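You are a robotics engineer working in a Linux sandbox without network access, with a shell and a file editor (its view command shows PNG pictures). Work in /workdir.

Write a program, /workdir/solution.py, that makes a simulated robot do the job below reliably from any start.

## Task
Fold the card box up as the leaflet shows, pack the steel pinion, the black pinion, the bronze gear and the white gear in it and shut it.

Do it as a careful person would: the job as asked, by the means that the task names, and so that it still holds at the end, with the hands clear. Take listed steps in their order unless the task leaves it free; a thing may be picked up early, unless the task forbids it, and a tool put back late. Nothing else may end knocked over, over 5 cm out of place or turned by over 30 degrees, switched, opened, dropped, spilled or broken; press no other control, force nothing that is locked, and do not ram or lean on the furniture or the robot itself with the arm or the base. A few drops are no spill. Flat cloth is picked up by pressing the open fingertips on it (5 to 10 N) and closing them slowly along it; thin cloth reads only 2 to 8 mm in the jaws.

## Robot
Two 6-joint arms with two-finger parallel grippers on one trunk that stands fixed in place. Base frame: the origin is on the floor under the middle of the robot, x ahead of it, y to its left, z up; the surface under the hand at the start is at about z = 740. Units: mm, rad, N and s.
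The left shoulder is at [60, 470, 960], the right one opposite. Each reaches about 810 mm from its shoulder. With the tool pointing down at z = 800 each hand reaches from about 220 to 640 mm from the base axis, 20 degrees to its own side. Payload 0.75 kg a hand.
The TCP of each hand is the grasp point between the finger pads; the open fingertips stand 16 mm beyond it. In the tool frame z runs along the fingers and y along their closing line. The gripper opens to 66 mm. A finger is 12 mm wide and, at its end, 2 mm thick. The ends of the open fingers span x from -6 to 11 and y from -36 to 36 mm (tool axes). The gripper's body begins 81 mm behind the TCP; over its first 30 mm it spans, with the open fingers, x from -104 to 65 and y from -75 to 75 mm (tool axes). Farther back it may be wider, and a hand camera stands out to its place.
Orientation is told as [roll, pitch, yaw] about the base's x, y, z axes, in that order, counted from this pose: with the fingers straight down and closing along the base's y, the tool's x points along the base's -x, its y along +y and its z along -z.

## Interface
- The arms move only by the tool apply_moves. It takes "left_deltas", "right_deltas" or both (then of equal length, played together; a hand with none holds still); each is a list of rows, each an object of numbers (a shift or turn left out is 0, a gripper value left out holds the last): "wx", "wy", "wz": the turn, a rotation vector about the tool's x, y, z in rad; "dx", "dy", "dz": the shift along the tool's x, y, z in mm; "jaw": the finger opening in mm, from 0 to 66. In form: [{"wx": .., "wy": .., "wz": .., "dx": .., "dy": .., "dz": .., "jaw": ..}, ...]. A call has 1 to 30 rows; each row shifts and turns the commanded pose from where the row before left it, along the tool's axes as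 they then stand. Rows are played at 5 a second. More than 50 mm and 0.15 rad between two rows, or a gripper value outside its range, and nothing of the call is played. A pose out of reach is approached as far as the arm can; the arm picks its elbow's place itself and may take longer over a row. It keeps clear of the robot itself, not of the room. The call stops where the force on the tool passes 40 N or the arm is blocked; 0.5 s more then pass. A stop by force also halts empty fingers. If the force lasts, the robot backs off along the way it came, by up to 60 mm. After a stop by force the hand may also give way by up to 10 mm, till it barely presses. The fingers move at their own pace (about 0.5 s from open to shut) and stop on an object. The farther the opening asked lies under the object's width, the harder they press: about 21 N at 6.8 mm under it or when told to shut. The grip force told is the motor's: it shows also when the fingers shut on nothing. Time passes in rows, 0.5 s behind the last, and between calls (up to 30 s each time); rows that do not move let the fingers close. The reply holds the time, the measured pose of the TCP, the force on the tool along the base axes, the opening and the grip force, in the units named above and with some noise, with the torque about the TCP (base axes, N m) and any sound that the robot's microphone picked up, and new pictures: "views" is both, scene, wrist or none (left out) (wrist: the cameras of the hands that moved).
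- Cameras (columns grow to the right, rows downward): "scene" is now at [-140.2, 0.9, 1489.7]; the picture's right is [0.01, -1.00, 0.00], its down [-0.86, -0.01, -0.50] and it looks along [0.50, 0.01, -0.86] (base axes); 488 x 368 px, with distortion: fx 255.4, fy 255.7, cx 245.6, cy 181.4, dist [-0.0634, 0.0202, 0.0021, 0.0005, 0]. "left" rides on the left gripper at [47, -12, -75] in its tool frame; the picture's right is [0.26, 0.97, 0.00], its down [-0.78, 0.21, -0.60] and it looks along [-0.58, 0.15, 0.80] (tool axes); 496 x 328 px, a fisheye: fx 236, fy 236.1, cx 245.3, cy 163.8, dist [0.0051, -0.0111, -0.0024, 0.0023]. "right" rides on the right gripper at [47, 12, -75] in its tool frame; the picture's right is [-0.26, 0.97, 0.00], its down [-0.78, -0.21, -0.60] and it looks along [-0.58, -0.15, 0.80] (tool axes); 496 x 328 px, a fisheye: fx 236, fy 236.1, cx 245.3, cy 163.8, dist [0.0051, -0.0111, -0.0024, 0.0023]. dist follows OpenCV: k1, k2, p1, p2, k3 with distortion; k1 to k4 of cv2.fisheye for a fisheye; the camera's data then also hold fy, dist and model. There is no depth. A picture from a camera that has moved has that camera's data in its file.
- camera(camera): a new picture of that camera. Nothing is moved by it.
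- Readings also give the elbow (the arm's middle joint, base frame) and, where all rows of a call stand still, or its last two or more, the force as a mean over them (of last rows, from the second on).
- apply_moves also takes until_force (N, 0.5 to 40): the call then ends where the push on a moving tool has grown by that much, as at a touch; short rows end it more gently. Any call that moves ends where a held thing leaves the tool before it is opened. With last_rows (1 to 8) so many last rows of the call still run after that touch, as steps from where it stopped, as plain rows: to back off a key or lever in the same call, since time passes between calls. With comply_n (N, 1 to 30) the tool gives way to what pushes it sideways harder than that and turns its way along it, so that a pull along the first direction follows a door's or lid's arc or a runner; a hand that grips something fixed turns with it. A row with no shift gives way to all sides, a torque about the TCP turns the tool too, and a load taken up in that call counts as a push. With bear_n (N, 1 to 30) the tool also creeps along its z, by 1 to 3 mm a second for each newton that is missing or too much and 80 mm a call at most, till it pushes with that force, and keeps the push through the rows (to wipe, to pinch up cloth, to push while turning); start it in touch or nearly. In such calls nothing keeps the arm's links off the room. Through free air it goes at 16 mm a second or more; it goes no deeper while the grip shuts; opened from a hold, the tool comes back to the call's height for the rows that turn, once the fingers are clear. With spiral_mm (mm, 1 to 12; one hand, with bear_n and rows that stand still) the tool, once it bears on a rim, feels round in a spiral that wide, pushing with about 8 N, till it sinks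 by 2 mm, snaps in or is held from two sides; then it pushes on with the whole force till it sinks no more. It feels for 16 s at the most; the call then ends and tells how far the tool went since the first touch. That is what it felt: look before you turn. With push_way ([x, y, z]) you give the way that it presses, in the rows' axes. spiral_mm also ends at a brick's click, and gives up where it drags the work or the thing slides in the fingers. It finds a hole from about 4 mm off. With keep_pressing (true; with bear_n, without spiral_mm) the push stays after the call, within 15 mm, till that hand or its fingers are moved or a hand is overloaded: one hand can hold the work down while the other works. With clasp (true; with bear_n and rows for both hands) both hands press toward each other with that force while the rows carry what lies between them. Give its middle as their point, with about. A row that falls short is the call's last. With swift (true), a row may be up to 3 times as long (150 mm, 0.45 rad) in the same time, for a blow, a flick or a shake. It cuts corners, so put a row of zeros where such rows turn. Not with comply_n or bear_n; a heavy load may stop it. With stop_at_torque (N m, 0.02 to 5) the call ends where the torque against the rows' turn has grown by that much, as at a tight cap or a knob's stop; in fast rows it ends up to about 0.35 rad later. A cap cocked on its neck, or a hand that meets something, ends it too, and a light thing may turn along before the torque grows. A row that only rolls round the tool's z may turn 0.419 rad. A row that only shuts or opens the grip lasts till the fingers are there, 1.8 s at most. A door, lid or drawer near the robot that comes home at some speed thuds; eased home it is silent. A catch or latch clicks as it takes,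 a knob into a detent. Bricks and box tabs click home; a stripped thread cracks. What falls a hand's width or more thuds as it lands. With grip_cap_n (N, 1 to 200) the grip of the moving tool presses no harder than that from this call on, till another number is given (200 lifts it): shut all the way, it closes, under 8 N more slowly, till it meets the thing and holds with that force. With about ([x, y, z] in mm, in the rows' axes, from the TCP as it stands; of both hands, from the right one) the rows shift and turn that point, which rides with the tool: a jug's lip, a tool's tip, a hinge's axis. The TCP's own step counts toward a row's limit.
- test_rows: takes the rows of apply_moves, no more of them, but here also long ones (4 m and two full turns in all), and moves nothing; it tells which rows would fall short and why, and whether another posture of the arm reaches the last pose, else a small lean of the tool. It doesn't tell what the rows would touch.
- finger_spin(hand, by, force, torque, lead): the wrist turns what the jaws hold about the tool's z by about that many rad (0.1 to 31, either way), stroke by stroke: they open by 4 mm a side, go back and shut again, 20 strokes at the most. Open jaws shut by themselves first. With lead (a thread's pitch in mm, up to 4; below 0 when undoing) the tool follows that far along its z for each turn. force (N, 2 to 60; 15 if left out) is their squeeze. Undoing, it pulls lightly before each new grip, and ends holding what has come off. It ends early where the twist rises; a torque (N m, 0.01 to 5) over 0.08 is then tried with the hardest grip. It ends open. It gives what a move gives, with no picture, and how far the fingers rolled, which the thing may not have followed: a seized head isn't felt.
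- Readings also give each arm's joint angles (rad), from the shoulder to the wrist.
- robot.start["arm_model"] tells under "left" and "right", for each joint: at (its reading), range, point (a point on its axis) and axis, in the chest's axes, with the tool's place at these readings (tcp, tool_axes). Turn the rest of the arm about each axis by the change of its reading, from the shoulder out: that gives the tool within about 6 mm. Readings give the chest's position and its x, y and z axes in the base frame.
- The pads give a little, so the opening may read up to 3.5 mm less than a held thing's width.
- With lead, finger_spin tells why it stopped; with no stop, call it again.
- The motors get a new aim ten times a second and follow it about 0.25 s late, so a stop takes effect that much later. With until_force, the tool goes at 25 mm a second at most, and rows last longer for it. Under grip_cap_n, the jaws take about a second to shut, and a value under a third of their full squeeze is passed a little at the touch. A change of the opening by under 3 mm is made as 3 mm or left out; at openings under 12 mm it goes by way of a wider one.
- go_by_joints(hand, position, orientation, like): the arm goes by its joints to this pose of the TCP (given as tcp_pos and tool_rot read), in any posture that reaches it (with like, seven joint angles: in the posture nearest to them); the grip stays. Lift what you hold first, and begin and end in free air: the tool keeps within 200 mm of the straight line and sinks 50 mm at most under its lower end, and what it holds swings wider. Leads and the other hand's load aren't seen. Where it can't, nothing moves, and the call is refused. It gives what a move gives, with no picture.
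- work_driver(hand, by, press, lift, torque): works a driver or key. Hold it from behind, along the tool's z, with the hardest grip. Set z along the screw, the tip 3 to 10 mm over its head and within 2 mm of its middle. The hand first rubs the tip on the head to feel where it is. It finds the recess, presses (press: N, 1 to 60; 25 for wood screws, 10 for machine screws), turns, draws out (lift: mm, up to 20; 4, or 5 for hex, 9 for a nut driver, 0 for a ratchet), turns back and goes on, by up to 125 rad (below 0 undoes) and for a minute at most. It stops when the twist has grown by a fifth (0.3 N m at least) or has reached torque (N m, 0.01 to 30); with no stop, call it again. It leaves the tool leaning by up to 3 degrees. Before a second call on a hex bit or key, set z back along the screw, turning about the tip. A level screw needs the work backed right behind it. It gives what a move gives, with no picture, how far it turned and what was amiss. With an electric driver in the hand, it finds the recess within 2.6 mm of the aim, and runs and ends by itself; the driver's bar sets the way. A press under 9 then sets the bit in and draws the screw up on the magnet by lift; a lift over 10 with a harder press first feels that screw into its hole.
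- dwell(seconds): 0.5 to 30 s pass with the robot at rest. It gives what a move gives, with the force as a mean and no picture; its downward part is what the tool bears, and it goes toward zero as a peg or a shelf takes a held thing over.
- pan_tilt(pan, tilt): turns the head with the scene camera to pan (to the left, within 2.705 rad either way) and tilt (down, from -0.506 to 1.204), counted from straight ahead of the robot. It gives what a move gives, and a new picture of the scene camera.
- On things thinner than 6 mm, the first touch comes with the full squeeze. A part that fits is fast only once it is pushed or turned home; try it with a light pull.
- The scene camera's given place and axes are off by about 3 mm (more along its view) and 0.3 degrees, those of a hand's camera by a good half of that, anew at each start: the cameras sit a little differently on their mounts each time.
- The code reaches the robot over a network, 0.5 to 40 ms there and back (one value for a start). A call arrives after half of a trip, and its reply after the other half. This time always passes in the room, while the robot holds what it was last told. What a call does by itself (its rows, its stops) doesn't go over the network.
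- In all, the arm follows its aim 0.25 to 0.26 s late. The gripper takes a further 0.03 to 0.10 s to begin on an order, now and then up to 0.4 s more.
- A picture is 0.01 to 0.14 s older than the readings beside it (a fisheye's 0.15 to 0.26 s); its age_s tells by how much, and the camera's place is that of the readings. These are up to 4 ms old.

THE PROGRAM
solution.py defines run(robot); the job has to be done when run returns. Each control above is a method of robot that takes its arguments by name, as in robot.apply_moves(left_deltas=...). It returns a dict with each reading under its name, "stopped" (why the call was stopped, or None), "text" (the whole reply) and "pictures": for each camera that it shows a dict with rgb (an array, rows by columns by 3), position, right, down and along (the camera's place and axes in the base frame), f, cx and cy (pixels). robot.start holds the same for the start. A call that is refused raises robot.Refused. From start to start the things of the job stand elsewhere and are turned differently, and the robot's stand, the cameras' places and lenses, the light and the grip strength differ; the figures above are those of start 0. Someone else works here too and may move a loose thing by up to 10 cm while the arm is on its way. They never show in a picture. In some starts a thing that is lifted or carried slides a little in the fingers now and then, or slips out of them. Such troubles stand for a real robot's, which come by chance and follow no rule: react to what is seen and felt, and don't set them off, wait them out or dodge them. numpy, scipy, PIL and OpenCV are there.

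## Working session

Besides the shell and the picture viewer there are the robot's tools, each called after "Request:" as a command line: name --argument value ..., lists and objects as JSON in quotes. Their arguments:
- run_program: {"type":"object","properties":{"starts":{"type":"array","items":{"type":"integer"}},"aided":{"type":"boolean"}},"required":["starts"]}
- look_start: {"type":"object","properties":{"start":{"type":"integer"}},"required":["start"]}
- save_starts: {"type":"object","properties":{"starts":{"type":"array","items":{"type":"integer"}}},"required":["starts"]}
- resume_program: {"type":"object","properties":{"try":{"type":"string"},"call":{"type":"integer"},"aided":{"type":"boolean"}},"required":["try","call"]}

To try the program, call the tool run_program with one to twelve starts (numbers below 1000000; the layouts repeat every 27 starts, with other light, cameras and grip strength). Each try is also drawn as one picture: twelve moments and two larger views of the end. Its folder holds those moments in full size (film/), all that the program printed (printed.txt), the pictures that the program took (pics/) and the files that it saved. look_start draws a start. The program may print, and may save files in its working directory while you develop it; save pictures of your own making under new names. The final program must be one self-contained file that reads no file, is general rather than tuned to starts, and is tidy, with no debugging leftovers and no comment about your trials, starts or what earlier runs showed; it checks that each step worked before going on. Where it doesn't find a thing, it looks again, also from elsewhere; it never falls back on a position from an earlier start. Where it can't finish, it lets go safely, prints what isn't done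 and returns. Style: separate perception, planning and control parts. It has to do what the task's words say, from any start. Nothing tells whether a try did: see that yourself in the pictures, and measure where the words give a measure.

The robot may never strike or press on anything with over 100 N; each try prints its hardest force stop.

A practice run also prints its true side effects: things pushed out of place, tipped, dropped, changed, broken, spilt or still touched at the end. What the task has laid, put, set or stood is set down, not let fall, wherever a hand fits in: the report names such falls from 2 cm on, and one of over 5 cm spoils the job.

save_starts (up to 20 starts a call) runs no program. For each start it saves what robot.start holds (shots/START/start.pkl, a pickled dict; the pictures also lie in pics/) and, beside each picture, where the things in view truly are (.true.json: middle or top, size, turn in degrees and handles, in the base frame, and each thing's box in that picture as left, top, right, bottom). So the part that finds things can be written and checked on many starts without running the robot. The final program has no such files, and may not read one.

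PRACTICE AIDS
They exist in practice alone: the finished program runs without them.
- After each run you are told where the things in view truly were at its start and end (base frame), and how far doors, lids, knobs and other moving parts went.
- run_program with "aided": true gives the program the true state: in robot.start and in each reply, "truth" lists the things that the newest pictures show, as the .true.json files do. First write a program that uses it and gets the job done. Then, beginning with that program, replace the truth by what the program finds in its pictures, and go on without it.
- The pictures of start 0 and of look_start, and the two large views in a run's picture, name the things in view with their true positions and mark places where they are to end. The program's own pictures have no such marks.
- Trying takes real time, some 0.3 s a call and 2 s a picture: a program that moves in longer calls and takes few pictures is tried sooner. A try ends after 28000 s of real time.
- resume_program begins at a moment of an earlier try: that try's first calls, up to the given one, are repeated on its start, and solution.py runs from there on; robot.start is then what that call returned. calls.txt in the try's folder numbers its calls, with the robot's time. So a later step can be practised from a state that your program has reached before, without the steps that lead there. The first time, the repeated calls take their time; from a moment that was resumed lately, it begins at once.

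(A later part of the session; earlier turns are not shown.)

```bash
cd /workdir; cat src/a_geometry.py src/b_perception.py
```

```text
"""Fold a die-cut mailer box, pack four gears in it and shut it.

Parts: geometry (arm, camera and box models), perception, control, plan.
Units are mm and rad; crease angles and tool leans are given in degrees.
"""
import cv2
import numpy as np
from scipy.ndimage import map_coordinates
from scipy.spatial import cKDTree
from scipy.spatial.transform import Rotation

# ----------------------------------------------------------------------------
# Geometry
# ----------------------------------------------------------------------------
HANDS = ("left", "right")
CAMERAS = ("scene", *HANDS)
TABLE = 740.0
CARD = 2.9
TIP, TIP_X = 16.0, 4.5
EX, EY, EZ = np.eye(3)
TOOL_DOWN = np.diag([-1.0, 1.0, -1.0])
FLANGE = np.array([[0.0, 0, 1], [0, 1, 0], [-1, 0, 0]])


def vec(*values):
    return np.array(values, float)


def unit(v):
    v = np.asarray(v, float)
    return v / np.linalg.norm(v, axis=-1, keepdims=True)


def turn(rotvec):
    return cv2.Rodrigues(np.asarray(rotvec, float))[0]


def rotvec_of(matrix):
    return Rotation.from_matrix(matrix).as_rotvec()


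def frame(rotation=np.eye(3), position=(0, 0, 0)):
    pose = np.eye(4)
    pose[:3, :3], pose[:3, 3] = rotation, position
    return pose


def apply(pose, points):
    return np.asarray(points, float) @ pose[:3, :3].T + pose[:3, 3]


def table_frame(x, y, yaw):
    return frame(turn(EZ * yaw), (x, y, TABLE))


def blend(a, b, share):
    swing = rotvec_of(a[:3, :3].T @ b[:3, :3])
    return frame(a[:3, :3] @ turn(swing * share), a[:3, 3] + share * (b[:3, 3] - a[:3, 3]))


def distance(a, b):
    """Shift and turn between two poses."""
    return (np.linalg.norm(a[:3, 3] - b[:3, 3]),
            np.linalg.norm(rotvec_of(a[:3, :3].T @ b[:3, :3])))


def side_of(hand):
    return 1.0 if hand == "left" else -1.0


def shoulder(hand):
    return vec(60, 470 * side_of(hand), 960)


def forward(hand, q, flaws=np.zeros(15)):
    """Tool pose for the six joint angles. An arm's flaws are the errors of its joint zeros (6),
    its shoulder's place (3) and tilt (2) and its links' lengths and sideways set (4)."""
    sign = -side_of(hand)
    q = q + flaws[:6]
    upper, fore, wrist, aside = flaws[11:]
    r = turn((*flaws[9:11], 0)) @ turn(EZ * sign * q[0]) @ turn(EY * q[1])
    p = shoulder(hand) + flaws[6:9] + r @ vec(59.5, aside, 300 + upper)
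    r = r @ turn(EY * (q[2] - np.pi / 2))
    p = p + (300 + fore) * r[:, 0]
    r = r @ turn(EX * sign * q[3]) @ turn(EY * q[4]) @ turn(EX * sign * q[5])
    return frame(r @ FLANGE, p + (200 + wrist) * r[:, 0])


def jacobian(hand, q, points):
    """How points of the tool (tool axes) move with each joint, in mm per rad."""
    here = apply(forward(hand, q), points)
    return np.array([apply(forward(hand, q + 1e-4 * e), points) - here for e in np.eye(6)]) / 1e-4


def inverse(hand, pose):
    """Joint angles (elbow up) for a tool pose; the arm is stretched if it is too far."""
    sign = -side_of(hand)
    wrist = pose[:3, 3] - 200 * pose[:3, 2] - shoulder(hand)
    azimuth, out = np.arctan2(wrist[1], wrist[0]), np.hypot(wrist[0], wrist[1])
    upper, span = np.hypot(59.5, 300), np.linalg.norm(wrist)
    bend = np.arccos(min(1.0, (upper ** 2 + span ** 2 - 300 ** 2) / (2 * upper * span)))
    rise = np.arctan2(wrist[2], out) + bend
    fore = np.arctan2(wrist[2] - upper * np.sin(rise), out - upper * np.cos(rise))
    q1 = np.arctan2(300, 59.5) - rise
    m = (turn(EZ * azimuth) @ turn(-EY * fore)).T @ pose[:3, :3] @ FLANGE.T
    return vec(sign * azimuth, q1, np.pi / 2 - fore - q1, sign * np.arctan2(m[1, 0], -m[2, 0]),
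               np.arccos(np.clip(m[0, 0], -1, 1)), sign * np.arctan2(m[0, 1], m[0, 2]))


def read_pose(reply, hand):
    rotation = Rotation.from_euler("xyz", reply[hand + "_tool_rot"]).as_matrix()
    return frame(rotation @ TOOL_DOWN, reply[hand + "_tcp_pos"])


def attitude(heading, lean_x=0.0, lean_y=0.0):
    """Tool axes: fingers down, the hand camera looking toward `heading` (0 is +x), then
    leant so that the fingers point toward +x by lean_x and toward +y by lean_y (degrees)."""
    lean = np.radians(vec(lean_y, -lean_x, 0))
    return turn(lean) @ turn(EZ * np.radians(heading)) @ TOOL_DOWN


def tip_pose(point, rotation, across=0.0):
    """Tool pose that puts the middle between the fingertips, or a place `across` it along
    the closing line, at a point."""
    return frame(rotation, np.asarray(point, float) - rotation @ vec(TIP_X, across, TIP))


class Camera:
    """A picture with its lens model and its pose in the base frame."""

    def __init__(self, data):
        u, _, vt = np.linalg.svd(np.array([data["right"], data["down"], data["along"]], float).T)
        self.pose = frame(u @ vt, data["position"])
        self.focal = vec(data["f"], data.get("fy", data["f"]))
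        self.centre = vec(data["cx"], data["cy"])
        self.dist = np.asarray(data.get("dist", np.zeros(5)), float)
        self.fisheye = data.get("model") == "fisheye"
        self.rgb = data["rgb"]

    def _distort(self, ab):
        k, r2 = self.dist, (ab ** 2).sum(-1, keepdims=True)
        a, b = ab[..., :1], ab[..., 1:]
        skew = np.concatenate([2 * k[2] * a * b + k[3] * (r2 + 2 * a * a),
                               k[2] * (r2 + 2 * b * b) + 2 * k[3] * a * b], -1)
        return ab * (1 + r2 * (k[0] + r2 * (k[1] + r2 * k[4]))) + skew

    def _stretch(self, angle):
        k, a2 = self.dist, angle ** 2
        return 1 + a2 * (k[0] + a2 * (k[1] + a2 * (k[2] + a2 * k[3])))

    def project(self, points, pose=None):
        pose = self.pose if pose is None else pose
        local = (np.asarray(points, float) - pose[:3, 3]) @ pose[:3, :3]
        if self.fisheye:
            out = np.maximum(np.linalg.norm(local[..., :2], axis=-1, keepdims=True), 1e-9)
            angle = np.arctan2(out, local[..., 2:])
            flat = local[..., :2] / out * angle * self._stretch(np.minimum(angle, 1.5))
        else:
            flat = self._distort(np.clip(local[..., :2] / np.maximum(local[..., 2:], 1), -2, 2))
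        return flat * self.focal + self.centre


def mirrored(half):
    return half + [(-x, y) for x, y in reversed(half)]


def blank_panels():
    """name: (parent, point on the crease, crease axis, outline) in the flat blank.

    The box frame lies on the table under the middle of the floor panel, with y toward the lid.
    """
    panels = {
        "floor": (None, None, None, mirrored([(81.5, 81.5), (81.5, -81.5)])),
        "front": ("floor", (0, -81.5), -EX, mirrored([(82.5, -81.5), (82.5, -134.7)])),
        "rim": ("front", (0, -134.7), -EX, mirrored([(78.7, -134.7), (78.7, -141.4)])),
        "inner": ("rim", (0, -141.4), -EX, mirrored(
            [(78.5, -141.4), (76.3, -193), (61, -193), (60, -196), (29, -196), (28, -193)])),
        "back": ("floor", (0, 81.5), EX, mirrored([(81.5, 134.6), (81.5, 81.5)])),
        "lid": ("back", (0, 134.6), EX, mirrored([(78, 287.4), (78, 134.6)])),
        "flap": ("lid", (0, 287.4), EX, mirrored([(60.6, 331.5), (72.6, 287.4)])),
    }
    wing = [(77, 279.4), (122, 263.6), (122, 190), (117, 179), (111.7, 169), (105.5, 159.3),
            (99.5, 152), (92.6, 146), (85.7, 141.7), (77, 139.5)]
    ear = [(84.5, 78.2), (84.5, 138.2), (122.2, 138.2), (132.7, 119), (132.7, 78.2)]
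    for name, s in (("far", 1), ("near", -1)):
        side = [(81.5 * s, 78.2), (134.7 * s, 78.2), (134.7 * s, -78.2), (81.5 * s, -78.2)]
        panels[name + " side"] = ("floor", (81.5 * s, 0), -s * EY, side)
        panels[name + " wing"] = ("lid", (77 * s, 0), -s * EY, [(s * x, y) for x, y in wing])
        for end, e in (("back", 1), ("front", -1)):
            panels[f"{name} {end} ear"] = (name + " side", (0, 78.2 * e), e * EX,
                                           [(s * x, e * y) for x, y in ear])
    return panels


PANELS = blank_panels()


class Box:
    """Where the box lies and how far each crease is folded."""

    def __init__(self, place, angles=None):
        self.place = np.array(place, float)
        self.angles = {name: 0.0 for name in PANELS if name != "floor"}
        self.angles.update(angles or {})

    @property
    def pose(self):
        return table_frame(*self.place)

    def folded(self, angles):
        return Box(self.place, {**self.angles, **angles})

    def panel_frames(self):
        """For each panel, the map from the flat blank to the box frame."""
        frames = {"floor": np.eye(4)}
        for name, (parent, point, axis, _) in PANELS.items():
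            if parent:
                pivot, r = vec(*point, CARD / 2), turn(axis * np.radians(self.angles[name]))
                frames[name] = frames[parent] @ frame(r, pivot - r @ pivot)
        return frames




# ----------------------------------------------------------------------------
# Perception: the card's outline against the blue mat
# ----------------------------------------------------------------------------
MAT_HUE = -0.43  # log(red / blue) of the mat once grey is neutral; the card has the opposite
# How far the head camera's mount and an arm's build (see forward) usually are from nominal.
MOUNT = vec(2, 2, 3, 0.004, 0.004, 0.004)
FLAWS = vec(0.03, 0.015, 0.015, 0.06, 0.03, 0.06, 4, 4, 3, 0.007, 0.007, 1.5, 1.5, 1.2, 1.5)


def border_samples(step=5.0):
    """Points round each panel of the flat blank: (panel index, point, outward normal)."""
    owner, points, normals = [], [], []
    for index, (_, _, _, outline) in enumerate(PANELS.values()):
        corners = np.c_[np.array(outline, float), np.full(len(outline), CARD / 2)]
        ends = np.roll(corners, -1, 0)
        winding = np.sign(np.cross(corners, ends)[:, 2].sum())
        for a, b in zip(corners, ends):
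            count = int(np.ceil(np.linalg.norm(b - a) / step))
            for share in np.arange(count + 1) / count:
                owner.append(index)
                points.append(a + share * (b - a))
                normals.append(np.cross(unit(b - a), EZ) * winding * (0 < share < 1))
    return np.array(owner), np.array(points), np.array(normals)


OWNER, BORDER, OUTWARD = border_samples()


def placed(box, points, owner):
    """Points of the flat blank in the base frame, and the axes of their panels."""
    frames = np.array([box.pose @ pose for pose in box.panel_frames().values()])[owner]
    return np.einsum("nij,nj->ni", frames[:, :3, :3], points) + frames[:, :3, 3], frames[:, :3, :3]


def paint(shape, pixels):
    """Mask of the panels whose borders lie at these pixels."""
    mask = np.zeros(shape, np.uint8)
    corners = np.round(pixels * 8).astype(np.int32)
    for index in range(len(PANELS)):
        cv2.fillPoly(mask, [corners[OWNER == index]], 1, shift=3)
    return mask


def sample(image, pixels):
    return map_coordinates(image, [pixels[..., 1], pixels[..., 0]], order=1, cval=0)


def red_gain(rgb):
    """The factor on red that takes out a camera's colour cast, judged by the mat."""
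    colour = cv2.GaussianBlur(rgb, (0, 0), 2).reshape(-1, 3).astype(float)
    colour = colour[colour.sum(1) > 210]
    hue = np.log((colour[:, 0] + 1) / (colour[:, 2] + 1))
    return np.exp(MAT_HUE - np.median(hue[hue < np.percentile(hue, 3) + 0.2]))


class View(Camera):
    """A picture with its hue (mat -1, grey 0, card +1) and the warmth that shows their edges.

    `given` is the camera's nominal pose; for a hand's camera it is relative to the tool, and
    `q` holds that arm's joint readings.
    """

    def __init__(self, data, gain, name, q=None):
        super().__init__(data)
        self.name, self.q = name, q
        self.given = self.pose if q is None else np.linalg.inv(forward(name, q)) @ self.pose
        self.colour = cv2.GaussianBlur(self.rgb.astype(np.float32), (0, 0), 0.6) * np.float32([gain, 1, 1])
        red, blue = self.colour[..., 0], self.colour[..., 2]
        self.hue = np.log((red + 6) / (blue + 6)) / -MAT_HUE
        self.warmth = red - blue
        self.kind = np.sign(self.hue) * (np.abs(self.hue) > 0.5)

    def pose_for(self, mounts, flaws):
        carrier = forward(self.name, self.q, flaws[self.name]) if self.name in HANDS else np.eye(4)
        return carrier @ self.given @ mounts[self.name]

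    def table_grid(self, low, high, cell, height=0):
        """A grid of (x, y) over the table, and where the picture shows it."""
        grid = np.dstack(np.mgrid[low[0]:high[0]:cell, low[1]:high[1]:cell])
        return grid, self.project(np.dstack([grid, np.full(grid.shape[:2], TABLE + height)]))

    def silhouette(self, box):
        return paint(self.hue.shape, self.project(placed(box, BORDER, OWNER)[0]))

    def mismatch(self, box):
        """Pixels that show mat where the box should be, less those that show card there."""
        return -(self.kind * self.silhouette(box)).sum()

    def edges(self, box, pose, reach):
        """Look across the box's expected outline, so many pixels each way, for the true one."""
        points, axes = placed(box, BORDER, OWNER)
        outward, toward = np.einsum("nij,nj->ni", axes, OUTWARD), pose[:3, 3] - points
        face = np.sign((axes[:, :, 2] * toward).sum(1))
        depth = face * ((outward * toward).sum(1) < 0) * CARD / 2
        seen = points + depth[:, None] * axes[:, :, 2]
        pixels = self.project(seen, pose)
        along = self.project(seen + np.cross(outward, axes[:, :, 2]), pose) - pixels
        normal = np.c_[-along[:, 1], along[:, 0]] / (np.linalg.norm(along, axis=1)[:, None] + 1e-9)
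        normal *= np.sign(((self.project(seen + outward, pose) - pixels) * normal).sum(1))[:, None]
        mask = paint(self.hue.shape, self.project(points, pose)).astype(np.float32)
        free = sample(mask, pixels + 2.5 * normal) + sample(mask, pixels + 5 * normal) < 0.5
        keep = np.flatnonzero(free & OUTWARD.any(1) & (sample(mask, pixels - 2.5 * normal) > 0.5))
        pixels, normal = pixels[keep], normal[keep]

        span = np.arange(-reach - 3, reach + 3.1, 0.5)
        lines = pixels[:, None] + span[:, None] * normal[:, None]
        hue, warmth = sample(self.hue, lines), sample(self.warmth, lines)
        drop = np.where((hue[:, :-12] > 0.5) & (hue[:, 12:] < -0.5), warmth[:, 4:-8] - warmth[:, 8:-4], 0)
        best = (drop * (1 - 0.5 * np.abs(span[6:-6]) / reach)).argmax(1)
        rows = np.arange(len(keep))
        found = drop[rows, best] > 10
        window = warmth[rows[:, None], best[:, None] + np.arange(13)][found]
        share = np.clip((window - window[:, -1:]) / (window[:, :1] - window[:, -1:]), -0.2, 1.2)
        offset = span[best[found]] + share.sum(1) / 2 - 0.25
        keep = keep[found]
        return Edges(self, BORDER[keep] + depth[keep, None] * EZ, OWNER[keep],
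                     pixels[found] + offset[:, None] * normal[found], normal[found])


class Edges:
    """Points of the blank, and the lines in a picture on which they were found."""

    def __init__(self, view, points, owner, pixels, normals):
        self.view, self.points, self.owner, self.pixels, self.normals = view, points, owner, pixels, normals

    def misses(self, box, pose):
        seen = self.view.project(placed(box, self.points, self.owner)[0], pose)
        return ((seen - self.pixels) * self.normals).sum(1)


def adjust(views, model, spread, reaches):
    """Fit model(values) = [(box, camera pose) for each view] to the outline in the views.

    `spread` tells how large the values may be. Gives the values and, for each view, how many
    edge points agree with them.
    """
    scaled = np.zeros(len(spread))
    for reach in reaches:
        found = [view.edges(*state, reach) for view, state in zip(views, model(scaled * spread))]

        def misses(x):
            return [edges.misses(*state) for edges, state in zip(found, model(x * spread))]

        error = np.concatenate(misses(scaled))
        slope = np.array([np.concatenate(misses(scaled + 1e-3 * e)) - error
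                          for e in np.eye(len(spread))]).T / 1e-3
        step = np.zeros(len(spread))
        for _ in range(6):
            weight = 1 / (1 + ((error + slope @ step) / max(0.6, reach / 6)) ** 2)
            normal = slope.T @ (slope * weight[:, None]) + np.eye(len(spread))
            step = -np.linalg.solve(normal, slope.T @ (weight * error) + scaled)
        scaled = scaled + step
    agree = [int((np.abs(error) < 1).sum()) for error in misses(scaled)]
    return scaled * spread, agree


def search_box(view, box, turns):
    """The place at which a box of this shape, turned by one of `turns`, best covers the card."""
    cell, corner = 4.0, vec(-250, -850)
    grid, pixels = view.table_grid(corner, (950, 850), cell)
    ground = sample(view.kind, pixels)
    ground[grid[..., 0] < 50] = 0
    eye, half, best = view.pose[:3, 3], 95, (-np.inf, None)
    for yaw in box.place[2] + np.radians(turns):
        points = placed(Box((*box.place[:2], yaw), box.angles), BORDER, OWNER)[0]
        shadow = eye + (points - eye) * (TABLE - eye[2]) / (points[:, 2:] - eye[2])
        inside = paint((2 * half + 1,) * 2, (shadow[:, 1::-1] - box.place[1::-1]) / cell + half)
        pattern = 2.0 * inside - cv2.dilate(inside, np.ones((9, 9)))
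        scores = cv2.matchTemplate(ground, pattern.astype(np.float32), cv2.TM_CCORR)
        cells = np.unravel_index(scores.argmax(), scores.shape)
        if scores.max() > best[0]:
            best = scores.max(), (*((np.array(cells) + half) * cell + corner), yaw)
    return Box(best[1], box.angles)


def fit_box(views, box, unsure):
    """The box as the views show it. `box` is what is expected; the creases named in `unsure`
    may be anywhere, the others and the place have to be about right."""
    def cost(name, angle):
        mismatch = sum(view.mismatch(box.folded({name: angle})) for view in views)
        return mismatch + 0.25 * len(views) * abs(angle - expected[name])

    expected = box.angles
    names = [name for name in expected if expected[name] or name in unsure]
    for name in 2 * list(unsure):
        box = box.folded({name: min(range(-45, 100, 5), key=lambda angle: cost(name, angle))})

    def changed(values):
        bends = {name: box.angles[name] + bend for name, bend in zip(names, values[3:])}
        return Box(box.place + values[:3], box.angles).folded(bends)

    spread = np.r_[10, 10, 0.05, [6 if name in unsure else 2 for name in names]]
    values, agree = adjust(views, lambda x: [(changed(x), view.pose) for view in views], spread, (8, 5, 3, 2))
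    return changed(values), agree[0]


def nudge(values):
    """A small shift (mm) and turn (rad) as a pose."""
    return frame(turn(values[3:]), values[:3])


def calibrate(views, box):
    """Camera mounts and arm flaws that make all pictures of the flat blank agree.

    Gives the box, {camera: mount error}, {hand: flaws} and each view's agreeing edge points.
    """
    def unpack(values):
        shift, mounts, flaws = np.split(values, (3, 21))
        return (Box(box.place + shift), dict(zip(CAMERAS, map(nudge, mounts.reshape(3, 6)))),
                dict(zip(HANDS, flaws.reshape(2, -1))))

    def model(values):
        blank, mounts, flaws = unpack(values)
        return [(blank, view.pose_for(mounts, flaws)) for view in views]

    spread = np.r_[10, 10, 0.03, MOUNT, 0.55 * MOUNT, 0.55 * MOUNT, FLAWS, FLAWS]
    values, agree = adjust(views, model, spread, (40, 40, 25, 15, 8, 4, 3))
    return (*unpack(values), agree)


def find_gears(view, box):
    """Middles of round things of a gear's size that lie on the mat or the card, best first."""
    cell = 2.0
    grid, pixels = view.table_grid((100, -600), (780, 600), cell, 7)
    card = view.silhouette(box)
    off_mat = (0.7 - view.warmth / np.median(view.warmth[view.hue < -0.7])) / 0.35
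    off_card = (np.abs(view.hue - 1.35) - 0.7) / 0.25
    border = cv2.morphologyEx(card, cv2.MORPH_GRADIENT, np.ones((3, 3)))
    known = sample(np.float32(border == 0), pixels)
    foreign = sample(np.clip(np.where(card, off_card, off_mat), 0, 1), pixels) * known
    radius = np.hypot(*np.mgrid[-22:23, -22:23]) * cell

    def share(zone):
        kernel = np.float32(zone / zone.sum())
        return cv2.filter2D(foreign, -1, kernel) / np.maximum(cv2.filter2D(known, -1, kernel), 0.7)

    score = share(radius < 18) - 2.5 * share((radius > 32) & (radius < 41))
    score[(np.abs(grid - (440, 0)) > (280, 520)).any(-1)] = 0
    gears = []
    while score.max() > 0.45:
        middle = grid[np.unravel_index(score.argmax(), score.shape)]
        score[np.linalg.norm(grid - middle, axis=-1) < 33] = 0
        for _ in range(3):
            weight = foreign * (np.linalg.norm(grid - middle, axis=-1) < 29)
            middle = np.tensordot(weight, grid) / weight.sum()
        gears.append(middle)
    return gears


def bare_spots(view, room):
    """Places on the table that have so many mm of bare mat all round."""
    cell = 4.0
    grid, pixels = view.table_grid((200, -640), (760, 640), cell)
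    bare = np.uint8(sample(view.hue, pixels) < -0.6)
    return grid[cv2.distanceTransform(np.pad(bare, 1), cv2.DIST_L2, 5)[1:-1, 1:-1] * cell > room]
```

```bash
cd /workdir; cat src/c_control.py src/d_plan.py
```

```text
# ----------------------------------------------------------------------------
# Control
# ----------------------------------------------------------------------------
# How far a joint's aim must lead it: against friction (rad), and against the arm's weight
# (rad for each m of the hand's lever).
FRICTION = vec(2.6, 19.0, 7.6, 2.0, 3.3, 2.8) / 1000
SAG = vec(0, 45, 14, 75, 25, 0) / 1000
STIFFNESS = vec(160, 300, 400, 85, 100, 80)  # N m per rad
OPEN = 66.0


class Failure(Exception):
    """A step could not be done."""


class Step:
    """A point of a path: true tool pose, finger opening and the force to press with."""

    def __init__(self, pose=None, jaw=None, push=None):
        self.pose, self.jaw, self.push = pose, jaw, push


class Arm:
    """One arm: its readings, its calibration and the pose that it is commanded to."""

    def __init__(self, hand, reply):
        self.hand = hand
        self.flaws = np.zeros(len(FLAWS))
        self.jaw = OPEN
        self.read(reply)
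        self.halt()

    def read(self, reply):
        self.q = inverse(self.hand, read_pose(reply, self.hand))
        self.opening = reply[self.hand + "_opening"]
        self.force = np.array(reply[self.hand + "_ft_force"])

    @property
    def pose(self):
        return forward(self.hand, self.q, self.flaws)

    @property
    def target(self):
        return forward(self.hand, self.goal, self.flaws)

    def joints_for(self, pose):
        ideal = pose
        for _ in range(3):
            q = inverse(self.hand, ideal) - self.flaws[:6]
            ideal = pose @ np.linalg.inv(forward(self.hand, q, self.flaws)) @ forward(self.hand, q + self.flaws[:6])
        if q[2] < 0.27 or q[1] > 1.2 or not 0.1 < q[4] < 2.17 or max(abs(q[3]), abs(q[5])) > 3.02:
            raise Failure(f"the {self.hand} arm cannot reach {np.round(pose[:3, 3])}")
        return q

    def aim_for(self, q, push):
        """The command that brings the joints to q against their friction and presses there."""
        before = self.goal + self.strain()
        self.bias *= np.exp(-np.linalg.norm(q - self.goal) / 0.7)
        self.goal, self.push = q, push
        after = q + self.strain()
        share = np.minimum(1, np.abs(after - before) / 0.003)
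        self.lead += (np.sign(after - before) * FRICTION - self.lead) * share
        return forward(self.hand, after + self.lead + self.bias)

    def strain(self):
        """How far the joints give under the arm's weight and the push."""
        tip, hand = jacobian(self.hand, self.goal, (TIP * EZ, -110 * EZ)).transpose(1, 0, 2) / 1000
        return tip @ self.push / STIFFNESS + SAG * hand[:, 2]

    def row_to(self, aim, jaw):
        step = np.linalg.inv(self.aim) @ aim
        self.aim, self.jaw = aim, jaw
        values = [*step[:3, 3], *rotvec_of(step[:3, :3]), jaw]
        return dict(zip(("dx", "dy", "dz", "wx", "wy", "wz", "jaw"), map(float, values)))

    def settle(self):
        """Go on from where the tool has come to rest."""
        self.goal = self.q.copy()

    def resync(self):
        """Go on from where the tool is, with the command as it stands."""
        self.settle()
        self.bias = inverse(self.hand, self.aim) - self.q - self.lead - self.strain()

    def halt(self):
        """At the start and after a stop the robot commands about what holds the arm where it is."""
        self.settle()
        self.push, self.lead, self.bias = np.zeros(3), np.zeros(6), np.zeros(6)
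        self.aim = forward(self.hand, self.q + 0.8 * self.strain())
        self.anchored = False


class Rig:
    """Moves both arms along paths of true tool poses and takes pictures."""

    def __init__(self, robot):
        self.robot = robot
        self.reply = robot.start
        self.arms = {hand: Arm(hand, robot.start) for hand in HANDS}
        self.mounts = {name: np.eye(4) for name in CAMERAS}
        self.gains = {}
        self.clicks = 0

    def take(self, reply):
        self.reply = reply
        self.clicks += reply["text"].partition("heard:")[2].partition("\n")[0].count("click")
        for arm in self.arms.values():
            arm.read(reply)

    def play(self, paths, speed=150.0, rest=0, together=False):
        """Run {hand: [pose or Step, ...]} and so many rows at rest; fails if the arms are stopped.

        With `together` the hands reach each of their steps at the same time.
        """
        legs = {hand: self._legs(hand, path, speed) for hand, path in paths.items()}
        if together:
            counts = np.max([[leg[2] for leg in way] for way in legs.values()], 0)
            legs = {hand: [(a, b, n) for (a, b, _), n in zip(way, counts)] for hand, way in legs.items()}
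        tracks = {hand: self._track(hand, way) for hand, way in legs.items()}
        count = max(map(len, tracks.values())) + rest
        for track in tracks.values():
            track += track[-1:] * (count - len(track))
        rows = {hand: [] for hand in paths}
        for k in range(count):
            moves = {}
            for hand, track in tracks.items():
                arm, (q, jaw, push) = self.arms[hand], track[k]
                moves[hand] = (arm.aim, arm.aim_for(q, push), jaw)
            parts = int(np.max([np.divide(distance(a, b), (48, 0.145))
                                for a, b, _ in moves.values()])) + 1
            for hand, (a, b, jaw) in moves.items():
                rows[hand] += [self.arms[hand].row_to(blend(a, b, (i + 1) / parts), jaw)
                               for i in range(parts)]
            if max(map(len, rows.values())) > 26 or k == count - 1:
                self._send(rows)
                rows = {hand: [] for hand in paths}

    def _legs(self, hand, path, speed):
        """A path as (from, to, number of rows), with what its steps leave out filled in."""
        arm = self.arms[hand]
        legs, last = [], Step(arm.target, arm.jaw, arm.push)
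        for step in path:
            step = step if isinstance(step, Step) else Step(step)
            step = Step(last.pose if step.pose is None else step.pose,
                        last.jaw if step.jaw is None else step.jaw,
                        last.push if step.push is None else np.asarray(step.push, float))
            shift, swing = distance(last.pose, step.pose)
            size = max(shift, swing * 280, 2 * np.linalg.norm(step.push - last.push))
            legs.append((last, step, max(1, int(np.ceil(size * 5 / speed - 0.01)))))
            last = step
        return legs

    def _track(self, hand, legs):
        """Rows of (joints, jaw, push) along straight lines."""
        return [(self.arms[hand].joints_for(blend(a.pose, b.pose, share)),
                 a.jaw + share * (b.jaw - a.jaw), a.push + share * (b.push - a.push))
                for a, b, count in legs for share in np.arange(1, count + 1) / count]

    def _send(self, rows):
        self.take(self.robot.apply_moves(**{hand + "_deltas": r for hand, r in rows.items()}))
        if self.reply["stopped"] or "out of reach" in self.reply["text"]:
            for hand in HANDS if self.reply["stopped"] else rows:
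                self.arms[hand].halt()
            raise Failure(self.reply["stopped"] or "a pose was out of reach")

    def go(self, paths, speed=250.0, within=None):
        """Move through free air, then correct until the fingertips are within so many mm."""
        self.play(paths, speed, rest=1 if within else 0)
        goals = {hand: self.arms[hand].target for hand in paths}
        for _ in range(4 if within else 0):
            off = {}
            for hand, goal in goals.items():
                arm = self.arms[hand]
                if np.linalg.norm(apply(arm.pose, EZ * TIP) - apply(goal, EZ * TIP)) > within:
                    arm.resync()
                    off[hand] = [goal]
            if not off:
                break
            self.play(off, speed, rest=1)

    def touch(self, paths, force=6.0):
        """End the paths just over a surface and settle the fingertips on it."""
        self.play({hand: path + [Step(push=-force * EZ)] for hand, path in paths.items()}, 60, rest=1)
        for hand in paths:
            self.arms[hand].settle()

    def wait(self, seconds, **pushes):
        """Keep still, with the commands in the middle of the joints' friction so that nothing creeps."""
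        rows = {}
        for hand, arm in self.arms.items():
            arm.lead, arm.push = np.zeros(6), pushes.get(hand, arm.push)
            rows[hand] = [arm.row_to(arm.aim_for(arm.goal, arm.push), arm.jaw)]
        self._send(rows)
        self.take(self.robot.dwell(seconds=seconds))

    def anchor(self, hand):
        """In free air, give the arm's command outright; rows only tell how it changes."""
        arm = self.arms[hand]
        if not arm.anchored:
            angles = Rotation.from_matrix(arm.aim[:3, :3] @ TOOL_DOWN.T).as_euler("xyz")
            self.take(self.robot.go_by_joints(hand=hand, position=arm.aim[:3, 3].tolist(),
                                              orientation=angles.tolist(),
                                              like=list(self.reply[hand + "_joint angles"])))
            arm.anchored = True

    def turn_head(self, pan, tilt):
        self.take(self.robot.pan_tilt(pan=pan, tilt=tilt))

    def calibrate(self, mounts, flaws):
        self.mounts = mounts
        for hand, arm in self.arms.items():
            arm.flaws = flaws[hand]

    def picture(self, name, path=None):
        """A view; a hand first goes along a path and comes to rest, as its pictures lag."""
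        if path:
            self.play({name: path}, 300, rest=3)
        data = self.robot.camera(camera=name)["pictures"][name]
        if name not in self.gains:
            self.gains[name] = red_gain(data["rgb"])
        view = View(data, self.gains[name], name, self.arms[name].q if name in HANDS else None)
        view.pose = view.pose_for(self.mounts, {hand: arm.flaws for hand, arm in self.arms.items()})
        return view


# ----------------------------------------------------------------------------
# Planning: where the hands, the box and the gears go
# ----------------------------------------------------------------------------
SIDES = {"near": -1, "far": 1}
ENDS = {"front": -1, "back": 1}
FREE = np.zeros(3)
# Places of the box at which both arms can work on a panel, clear of the robot's base plate.
WORK = {"near": (408, 45, 0), "far": (354, -80, 0), "front": (375, -45, 0), "back": (375, 45, 0),
        "lid": (360, 14, 0)}
# Per side wall: attitude of the prying hand (a low corner of its fingertip leads), holder's lean.
PRYING = {"near": (attitude(105, 8, 15), 33), "far": (attitude(78, -12, 21), 28)}
SLOTS = {"left": ((32, 33), (-32, 33), (-32, -24), (32, -24)),
         "right": ((32, -24), (-32, -24), (-32, 33), (32, 33))}
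DISC, HUB_TOP = 11.0, 19.0  # heights of a gear
REACH = 580.0  # from the shoulder to the wrist
PACK_LEAN = 12
LOW = 26.0  # gears are carried this high, just clear of the others


def at(box, point, rotation, finger=None, jaw=None, push=None):
    """A step with the fingertips' middle, or the tip on the side `finger`, at a point of the
    box frame."""
    across = 0.0 if finger is None else np.sign(rotation[:, 1] @ finger) * jaw / 2
    force = None if push is None else box.pose[:3, :3] @ np.asarray(push, float)
    return Step(box.pose @ tip_pose(point, rotation, across), jaw, force)


def on(box, angles, panel, point):
    """Where a point of the flat blank is in the box frame with the creases at these angles."""
    return apply(box.folded(angles).panel_frames()[panel], point)


def axes(closing, fingers):
    return np.array([np.cross(closing, fingers), closing, fingers]).T


def between(a, b, degrees):
    return a * np.cos(np.radians(degrees)) + b * np.sin(np.radians(degrees))


def swung(out, degrees):
    """Direction of a panel that lay along `out` and is raised, and the way that it moves."""
    return between(out, EZ, degrees), between(EZ, -out, degrees)


def leaning(hand, lean, lean_x=0.0):
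    """Fingers closing along x and pointing away from the hand's own side, its bulk outward."""
    s = side_of(hand)
    return attitude(90 * s, lean_x, -lean * s)


def stretch(hand, pose):
    return np.linalg.norm(apply(pose, -200 * EZ) - shoulder(hand))


def home(hand):
    """Out of the head camera's sight of the work."""
    return tip_pose((300, 520 * side_of(hand), TABLE + 170), attitude(0))


def way_home(hand, pose, box):
    """Up and out along the fingers, then over all the card that stands on the hand's side."""
    card = placed(box, BORDER, OWNER)[0]
    tip = apply(pose, TIP * EZ)
    top = max([TABLE + 75, *card[(card[:, 1] - tip[1]) * side_of(hand) > -30, 2]])
    out = frame(position=np.clip(top + 30 - tip[2], 0, 90) * unit(EZ - pose[:3, 2])) @ pose
    over, end = out.copy(), home(hand)
    over[2, 3] = max(out[2, 3], top + 45)
    end[2, 3] = max(end[2, 3], over[2, 3])
    return [out, over, Step(end, OPEN), home(hand)]


def viewpoint(hand, target, rotation, far):
    """A pose within reach from which the hand's camera looks at a target from so far away."""
    s = side_of(hand)
    camera, sight = vec(47, -12 * s, -75), unit((-0.58, 0.15 * s, 0.8))
    pose = frame(rotation, target - rotation @ (camera + far * sight))
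    while stretch(hand, pose) > REACH - 20:
        pose[:2, 3] += 5 * unit((shoulder(hand) - pose[:3, 3])[:2] * (0.3, 1))
    return pose


def survey_poses(hand, box):
    """Views of the blank with the wrist turned every way, which show up the arm's flaws."""
    s = side_of(hand)
    middle = np.maximum(apply(box.pose, (0, 60, 0)), (340, -np.inf, 0))
    views = ((0, -20, 0, 280, 20), (0, -20, 30, 240, 80), (90, 5, -15, 260, 20), (130, 10, -5, 260, -20),
             (90, -15, 15, 300, 80), (0, 10, 10, 290, 20), (-45, -10, 15, 240, 20), (-90, 0, 26, 230, 20),
             (-70, -15, 5, 270, -10), (0, -10, 40, 250, 20))
    return [viewpoint(hand, middle + s * aside * EY, attitude(-s * heading, lean_x, -s * lean_y), far)
            for heading, lean_x, lean_y, far, aside in views]


def drag_pose(box, hand, spot, height):
    return tip_pose(apply(box.pose, (*spot, height)), leaning(hand, 15, -10))


def drag_spots(start, end):
    """A spot on the flat card for each hand that it can reach all the way."""
    def merit(hand, spot):
        poses = [drag_pose(box, hand, spot, 0) for box in (start, end)]
        room = min(min(pose[0, 3] - 245, REACH - stretch(hand, pose)) for pose in poses)
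        return min(room, 15) - 0.05 * abs(spot[0]) + 0.02 * abs(spot[1])

    walled = max(start.angles["near side"], start.angles["far side"]) > 20
    rows = {"left": (150, 175, 200), "right": (-135,) if walled else (-30, -60, -110)}
    return {hand: max(((x, y) for x in range(-60, 61, 15) for y in rows[hand]),
                      key=lambda spot: merit(hand, spot)) for hand in HANDS}


def swept_area(box):
    """All that the card covers on its way to and between the work places."""
    places = [box.place + share * (WORK["near"] - box.place) for share in np.linspace(0, 1, 8)]
    for a, b in (("near", "far"), ("far", "front"), ("front", "back"), ("back", "lid")):
        places += list(np.linspace(WORK[a], WORK[b], 5))
    return cKDTree(np.vstack([apply(Box(place).pose, BORDER)[:, :2] for place in places]))


def gear_attitude(hand, point, lean):
    """Fingers leaning away from the shoulder, toward a point."""
    way = unit(point - shoulder(hand)[:2])
    return attitude(np.degrees(np.arctan2(way[1], way[0])), *(lean * way))


def lean_of(rotation):
    return np.degrees(np.arccos(-rotation[2, 2]))


def gear_pose(point, height, rotation):
    """The fingertips' lowest edge so high over a point of the table."""
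    lowest = min(1, lean_of(rotation) / 20) * TIP_X * rotation[:, 0]
    return tip_pose(vec(*point, TABLE + height) - lowest, rotation)


def reaches(hand, point, rotation):
    """Whether a hand gets to a gear, and above it, with neither elbow nor wrist straight."""
    poses = [gear_pose(point, height, rotation) for height in (DISC, 85)]
    limit = REACH - 10 + max(0, lean_of(rotation) - 30)
    return all(stretch(hand, pose) < limit and inverse(hand, pose)[4] > 0.2 for pose in poses)


def picking_attitude(hand, gear):
    """The least lean at which a hand reaches a gear."""
    for lean in range(PACK_LEAN, 51, 2):
        if reaches(hand, gear, gear_attitude(hand, gear, lean)):
            return gear_attitude(hand, gear, lean)
    raise Failure("a gear is out of reach")


def gear_hand(point):
    return "left" if point[1] > 0 else "right"


def parking_spot(hand, gear, rotation, spots, area):
    """Of the bare spots, one near the hand's far corner that the card never comes to."""
    s = side_of(hand)
    spots = spots[(spots[:, 0] < 565) & (spots[:, 1] * s > 300) & (spots[:, 1] * s < 500)]
    spots = spots[area.query(spots)[0] > 52]
    for spot in sorted(spots, key=lambda spot: np.linalg.norm(spot - (560, 490 * s))):
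        if all(reaches(hand, point, rotation) for point in np.linspace(spot, gear, 7)[:-1]):
            return spot
    raise Failure("no room to set a gear aside")


def packing_way(box, hand, gear, slot):
    """(point, height) from a gear to its slot: low over the table, round the lid, over a wall."""
    lane = [(185, 250), (178, 110), (135, 35)] if hand == "left" else [(slot[0], -128)]
    *lane, spot = (apply(box.pose, (*point, 0))[:2] for point in (*lane, slot))
    return [(point, LOW) for point in (gear, *lane)] + [(lane[-1], 68), (spot, 68)]


def ear_grip(box, side, end, angle, jaw, high=30, force=0.0):
    """The fingers across an ear from above, with the ear folded to this angle."""
    out, away = SIDES[side] * EX, ENDS[end] * EY
    up, inward = swung(out, np.interp(angle, (0, 45), (box.angles[f"{side} side"], 90)))
    fingers = between(-up, between(away, inward, max(angle, 10)), 8 if side == "near" else 5)
    closing = SIDES[side] * np.cross(between(away, inward, max(angle, 10)), up)
    point = 81.5 * out + 78.2 * away + 1.5 * EZ + high * up + 45 * between(away, inward, angle)
    return at(box, point, axes(closing, fingers), jaw=jaw, push=force * between(away, inward, angle + 90))


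def roll_finger(box, front, bend, radius, lean, force, drag=0.0, back=0.0):
    """The leading fingertip on the inner wall, which is bent by `bend` from the front wall."""
    rim = min(90, 0.58 * bend)
    wall = box.folded({"front": front, "rim": rim, "inner": bend - rim}).panel_frames()["inner"]
    return at(box, apply(wall, (0, -141.4 - radius, -back)), attitude(0, -5, lean), EY, OPEN,
              force * wall[:3, 2] - drag * wall[:3, 1])


def lid_carry(box, back, lid):
    """The lower finger under the flap, with the back wall and the lid at these angles."""
    rotation = attitude(0, -10, -np.interp(back + lid, (55, 110), (35, 25)))
    inward = rotation[:, 2] if back + lid < 60 else -swung(EY, back + lid)[0]
    edge = on(box, {"back": back, "lid": lid}, "flap", (0, 330, 0))
    return at(box, edge + 32 * inward, rotation, EY, np.interp(back, (40, 70), (OPEN, 28)))


def wing_grip(box, side, angle, jaw, along=115):
    """The fingers across a wing from the flap's end. They fold it to this angle and keep the
    lid steep enough for the wrist."""
    steeper = np.interp(angle, (30, 120), (0, max(0, 48 - box.angles["back"] - box.angles["lid"])))
    lid = box.folded({"back": box.angles["back"] + steeper}).panel_frames()["lid"]
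    wing, normal = (lid[:3, :3] @ way for way in swung(SIDES[side] * EX, angle))
    lean = np.interp(angle, (60, 135), (8, 33 if side == "near" else 22))
    point = apply(lid, (77 * SIDES[side], 134.6 + along, CARD / 2)) + 33 * wing
    return at(box, point, axes(-normal, -between(lid[:3, 1], wing, lean)), jaw=jaw)


def flap_grip(box, angle, jaw, out=24):
    """The fingers across the flap, which they fold to this angle while they draw the lid back."""
    give = np.interp(angle, (40, 110), (0, 1))
    angles = {"flap": angle, "back": box.angles["back"] - 9 * give, "lid": box.angles["lid"] - 7 * give}
    flap = box.folded(angles).panel_frames()["flap"]
    fingers = -between(flap[:3, 1], -flap[:3, 0], np.interp(angle, (20, 110), (0, 25)))
    return at(box, apply(flap, (0, 287.4 + out, CARD / 2)), axes(-flap[:3, 2], fingers), jaw=jaw)


def behind_lid(box, back, lid, up, gap=0.0):
    """The upper finger on the lid's outer face, so far up from its hinge."""
    point = on(box, {"back": back, "lid": lid}, "lid", (0, 134.6 + up, -gap))
    return at(box, point, attitude(0, -5, -60), -EY, 56, FREE)


def astride(box, inner, outer, push=FREE):
    """One fingertip at each of two points in the box's middle plane, `inner` nearer its middle."""
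    line = inner - outer
    lean = np.degrees(np.arctan(line[2] / line[1]))
    return at(box, inner, attitude(0, -5, lean), line, min(OPEN, np.linalg.norm(line)), push)


def over_hinge(box, lid):
    """One finger keeps the back wall upright while the other bends the lid down."""
    angles = {"back": 90, "lid": lid}
    return astride(box, on(box, angles, "lid", (0, 179.6, 0)), on(box, angles, "back", (0, 121.5, 0)), -8 * EY)


def over_flap(box, lid, flap, gap=0.0, push=FREE):
    """One finger holds the lid down while the other bends the flap in."""
    angles = {"back": 90, "lid": lid, "flap": flap}
    return astride(box, on(box, angles, "lid", (0, 250.6, -gap)), on(box, angles, "flap", (0, 315.4, -gap)), push)


def on_lid(box, lid, lean, jaw):
    point = on(box, {"back": 90, "lid": lid}, "lid", (0, 250.6, 0))
    return at(box, point, attitude(0, -5, lean), EY, jaw, FREE)
```

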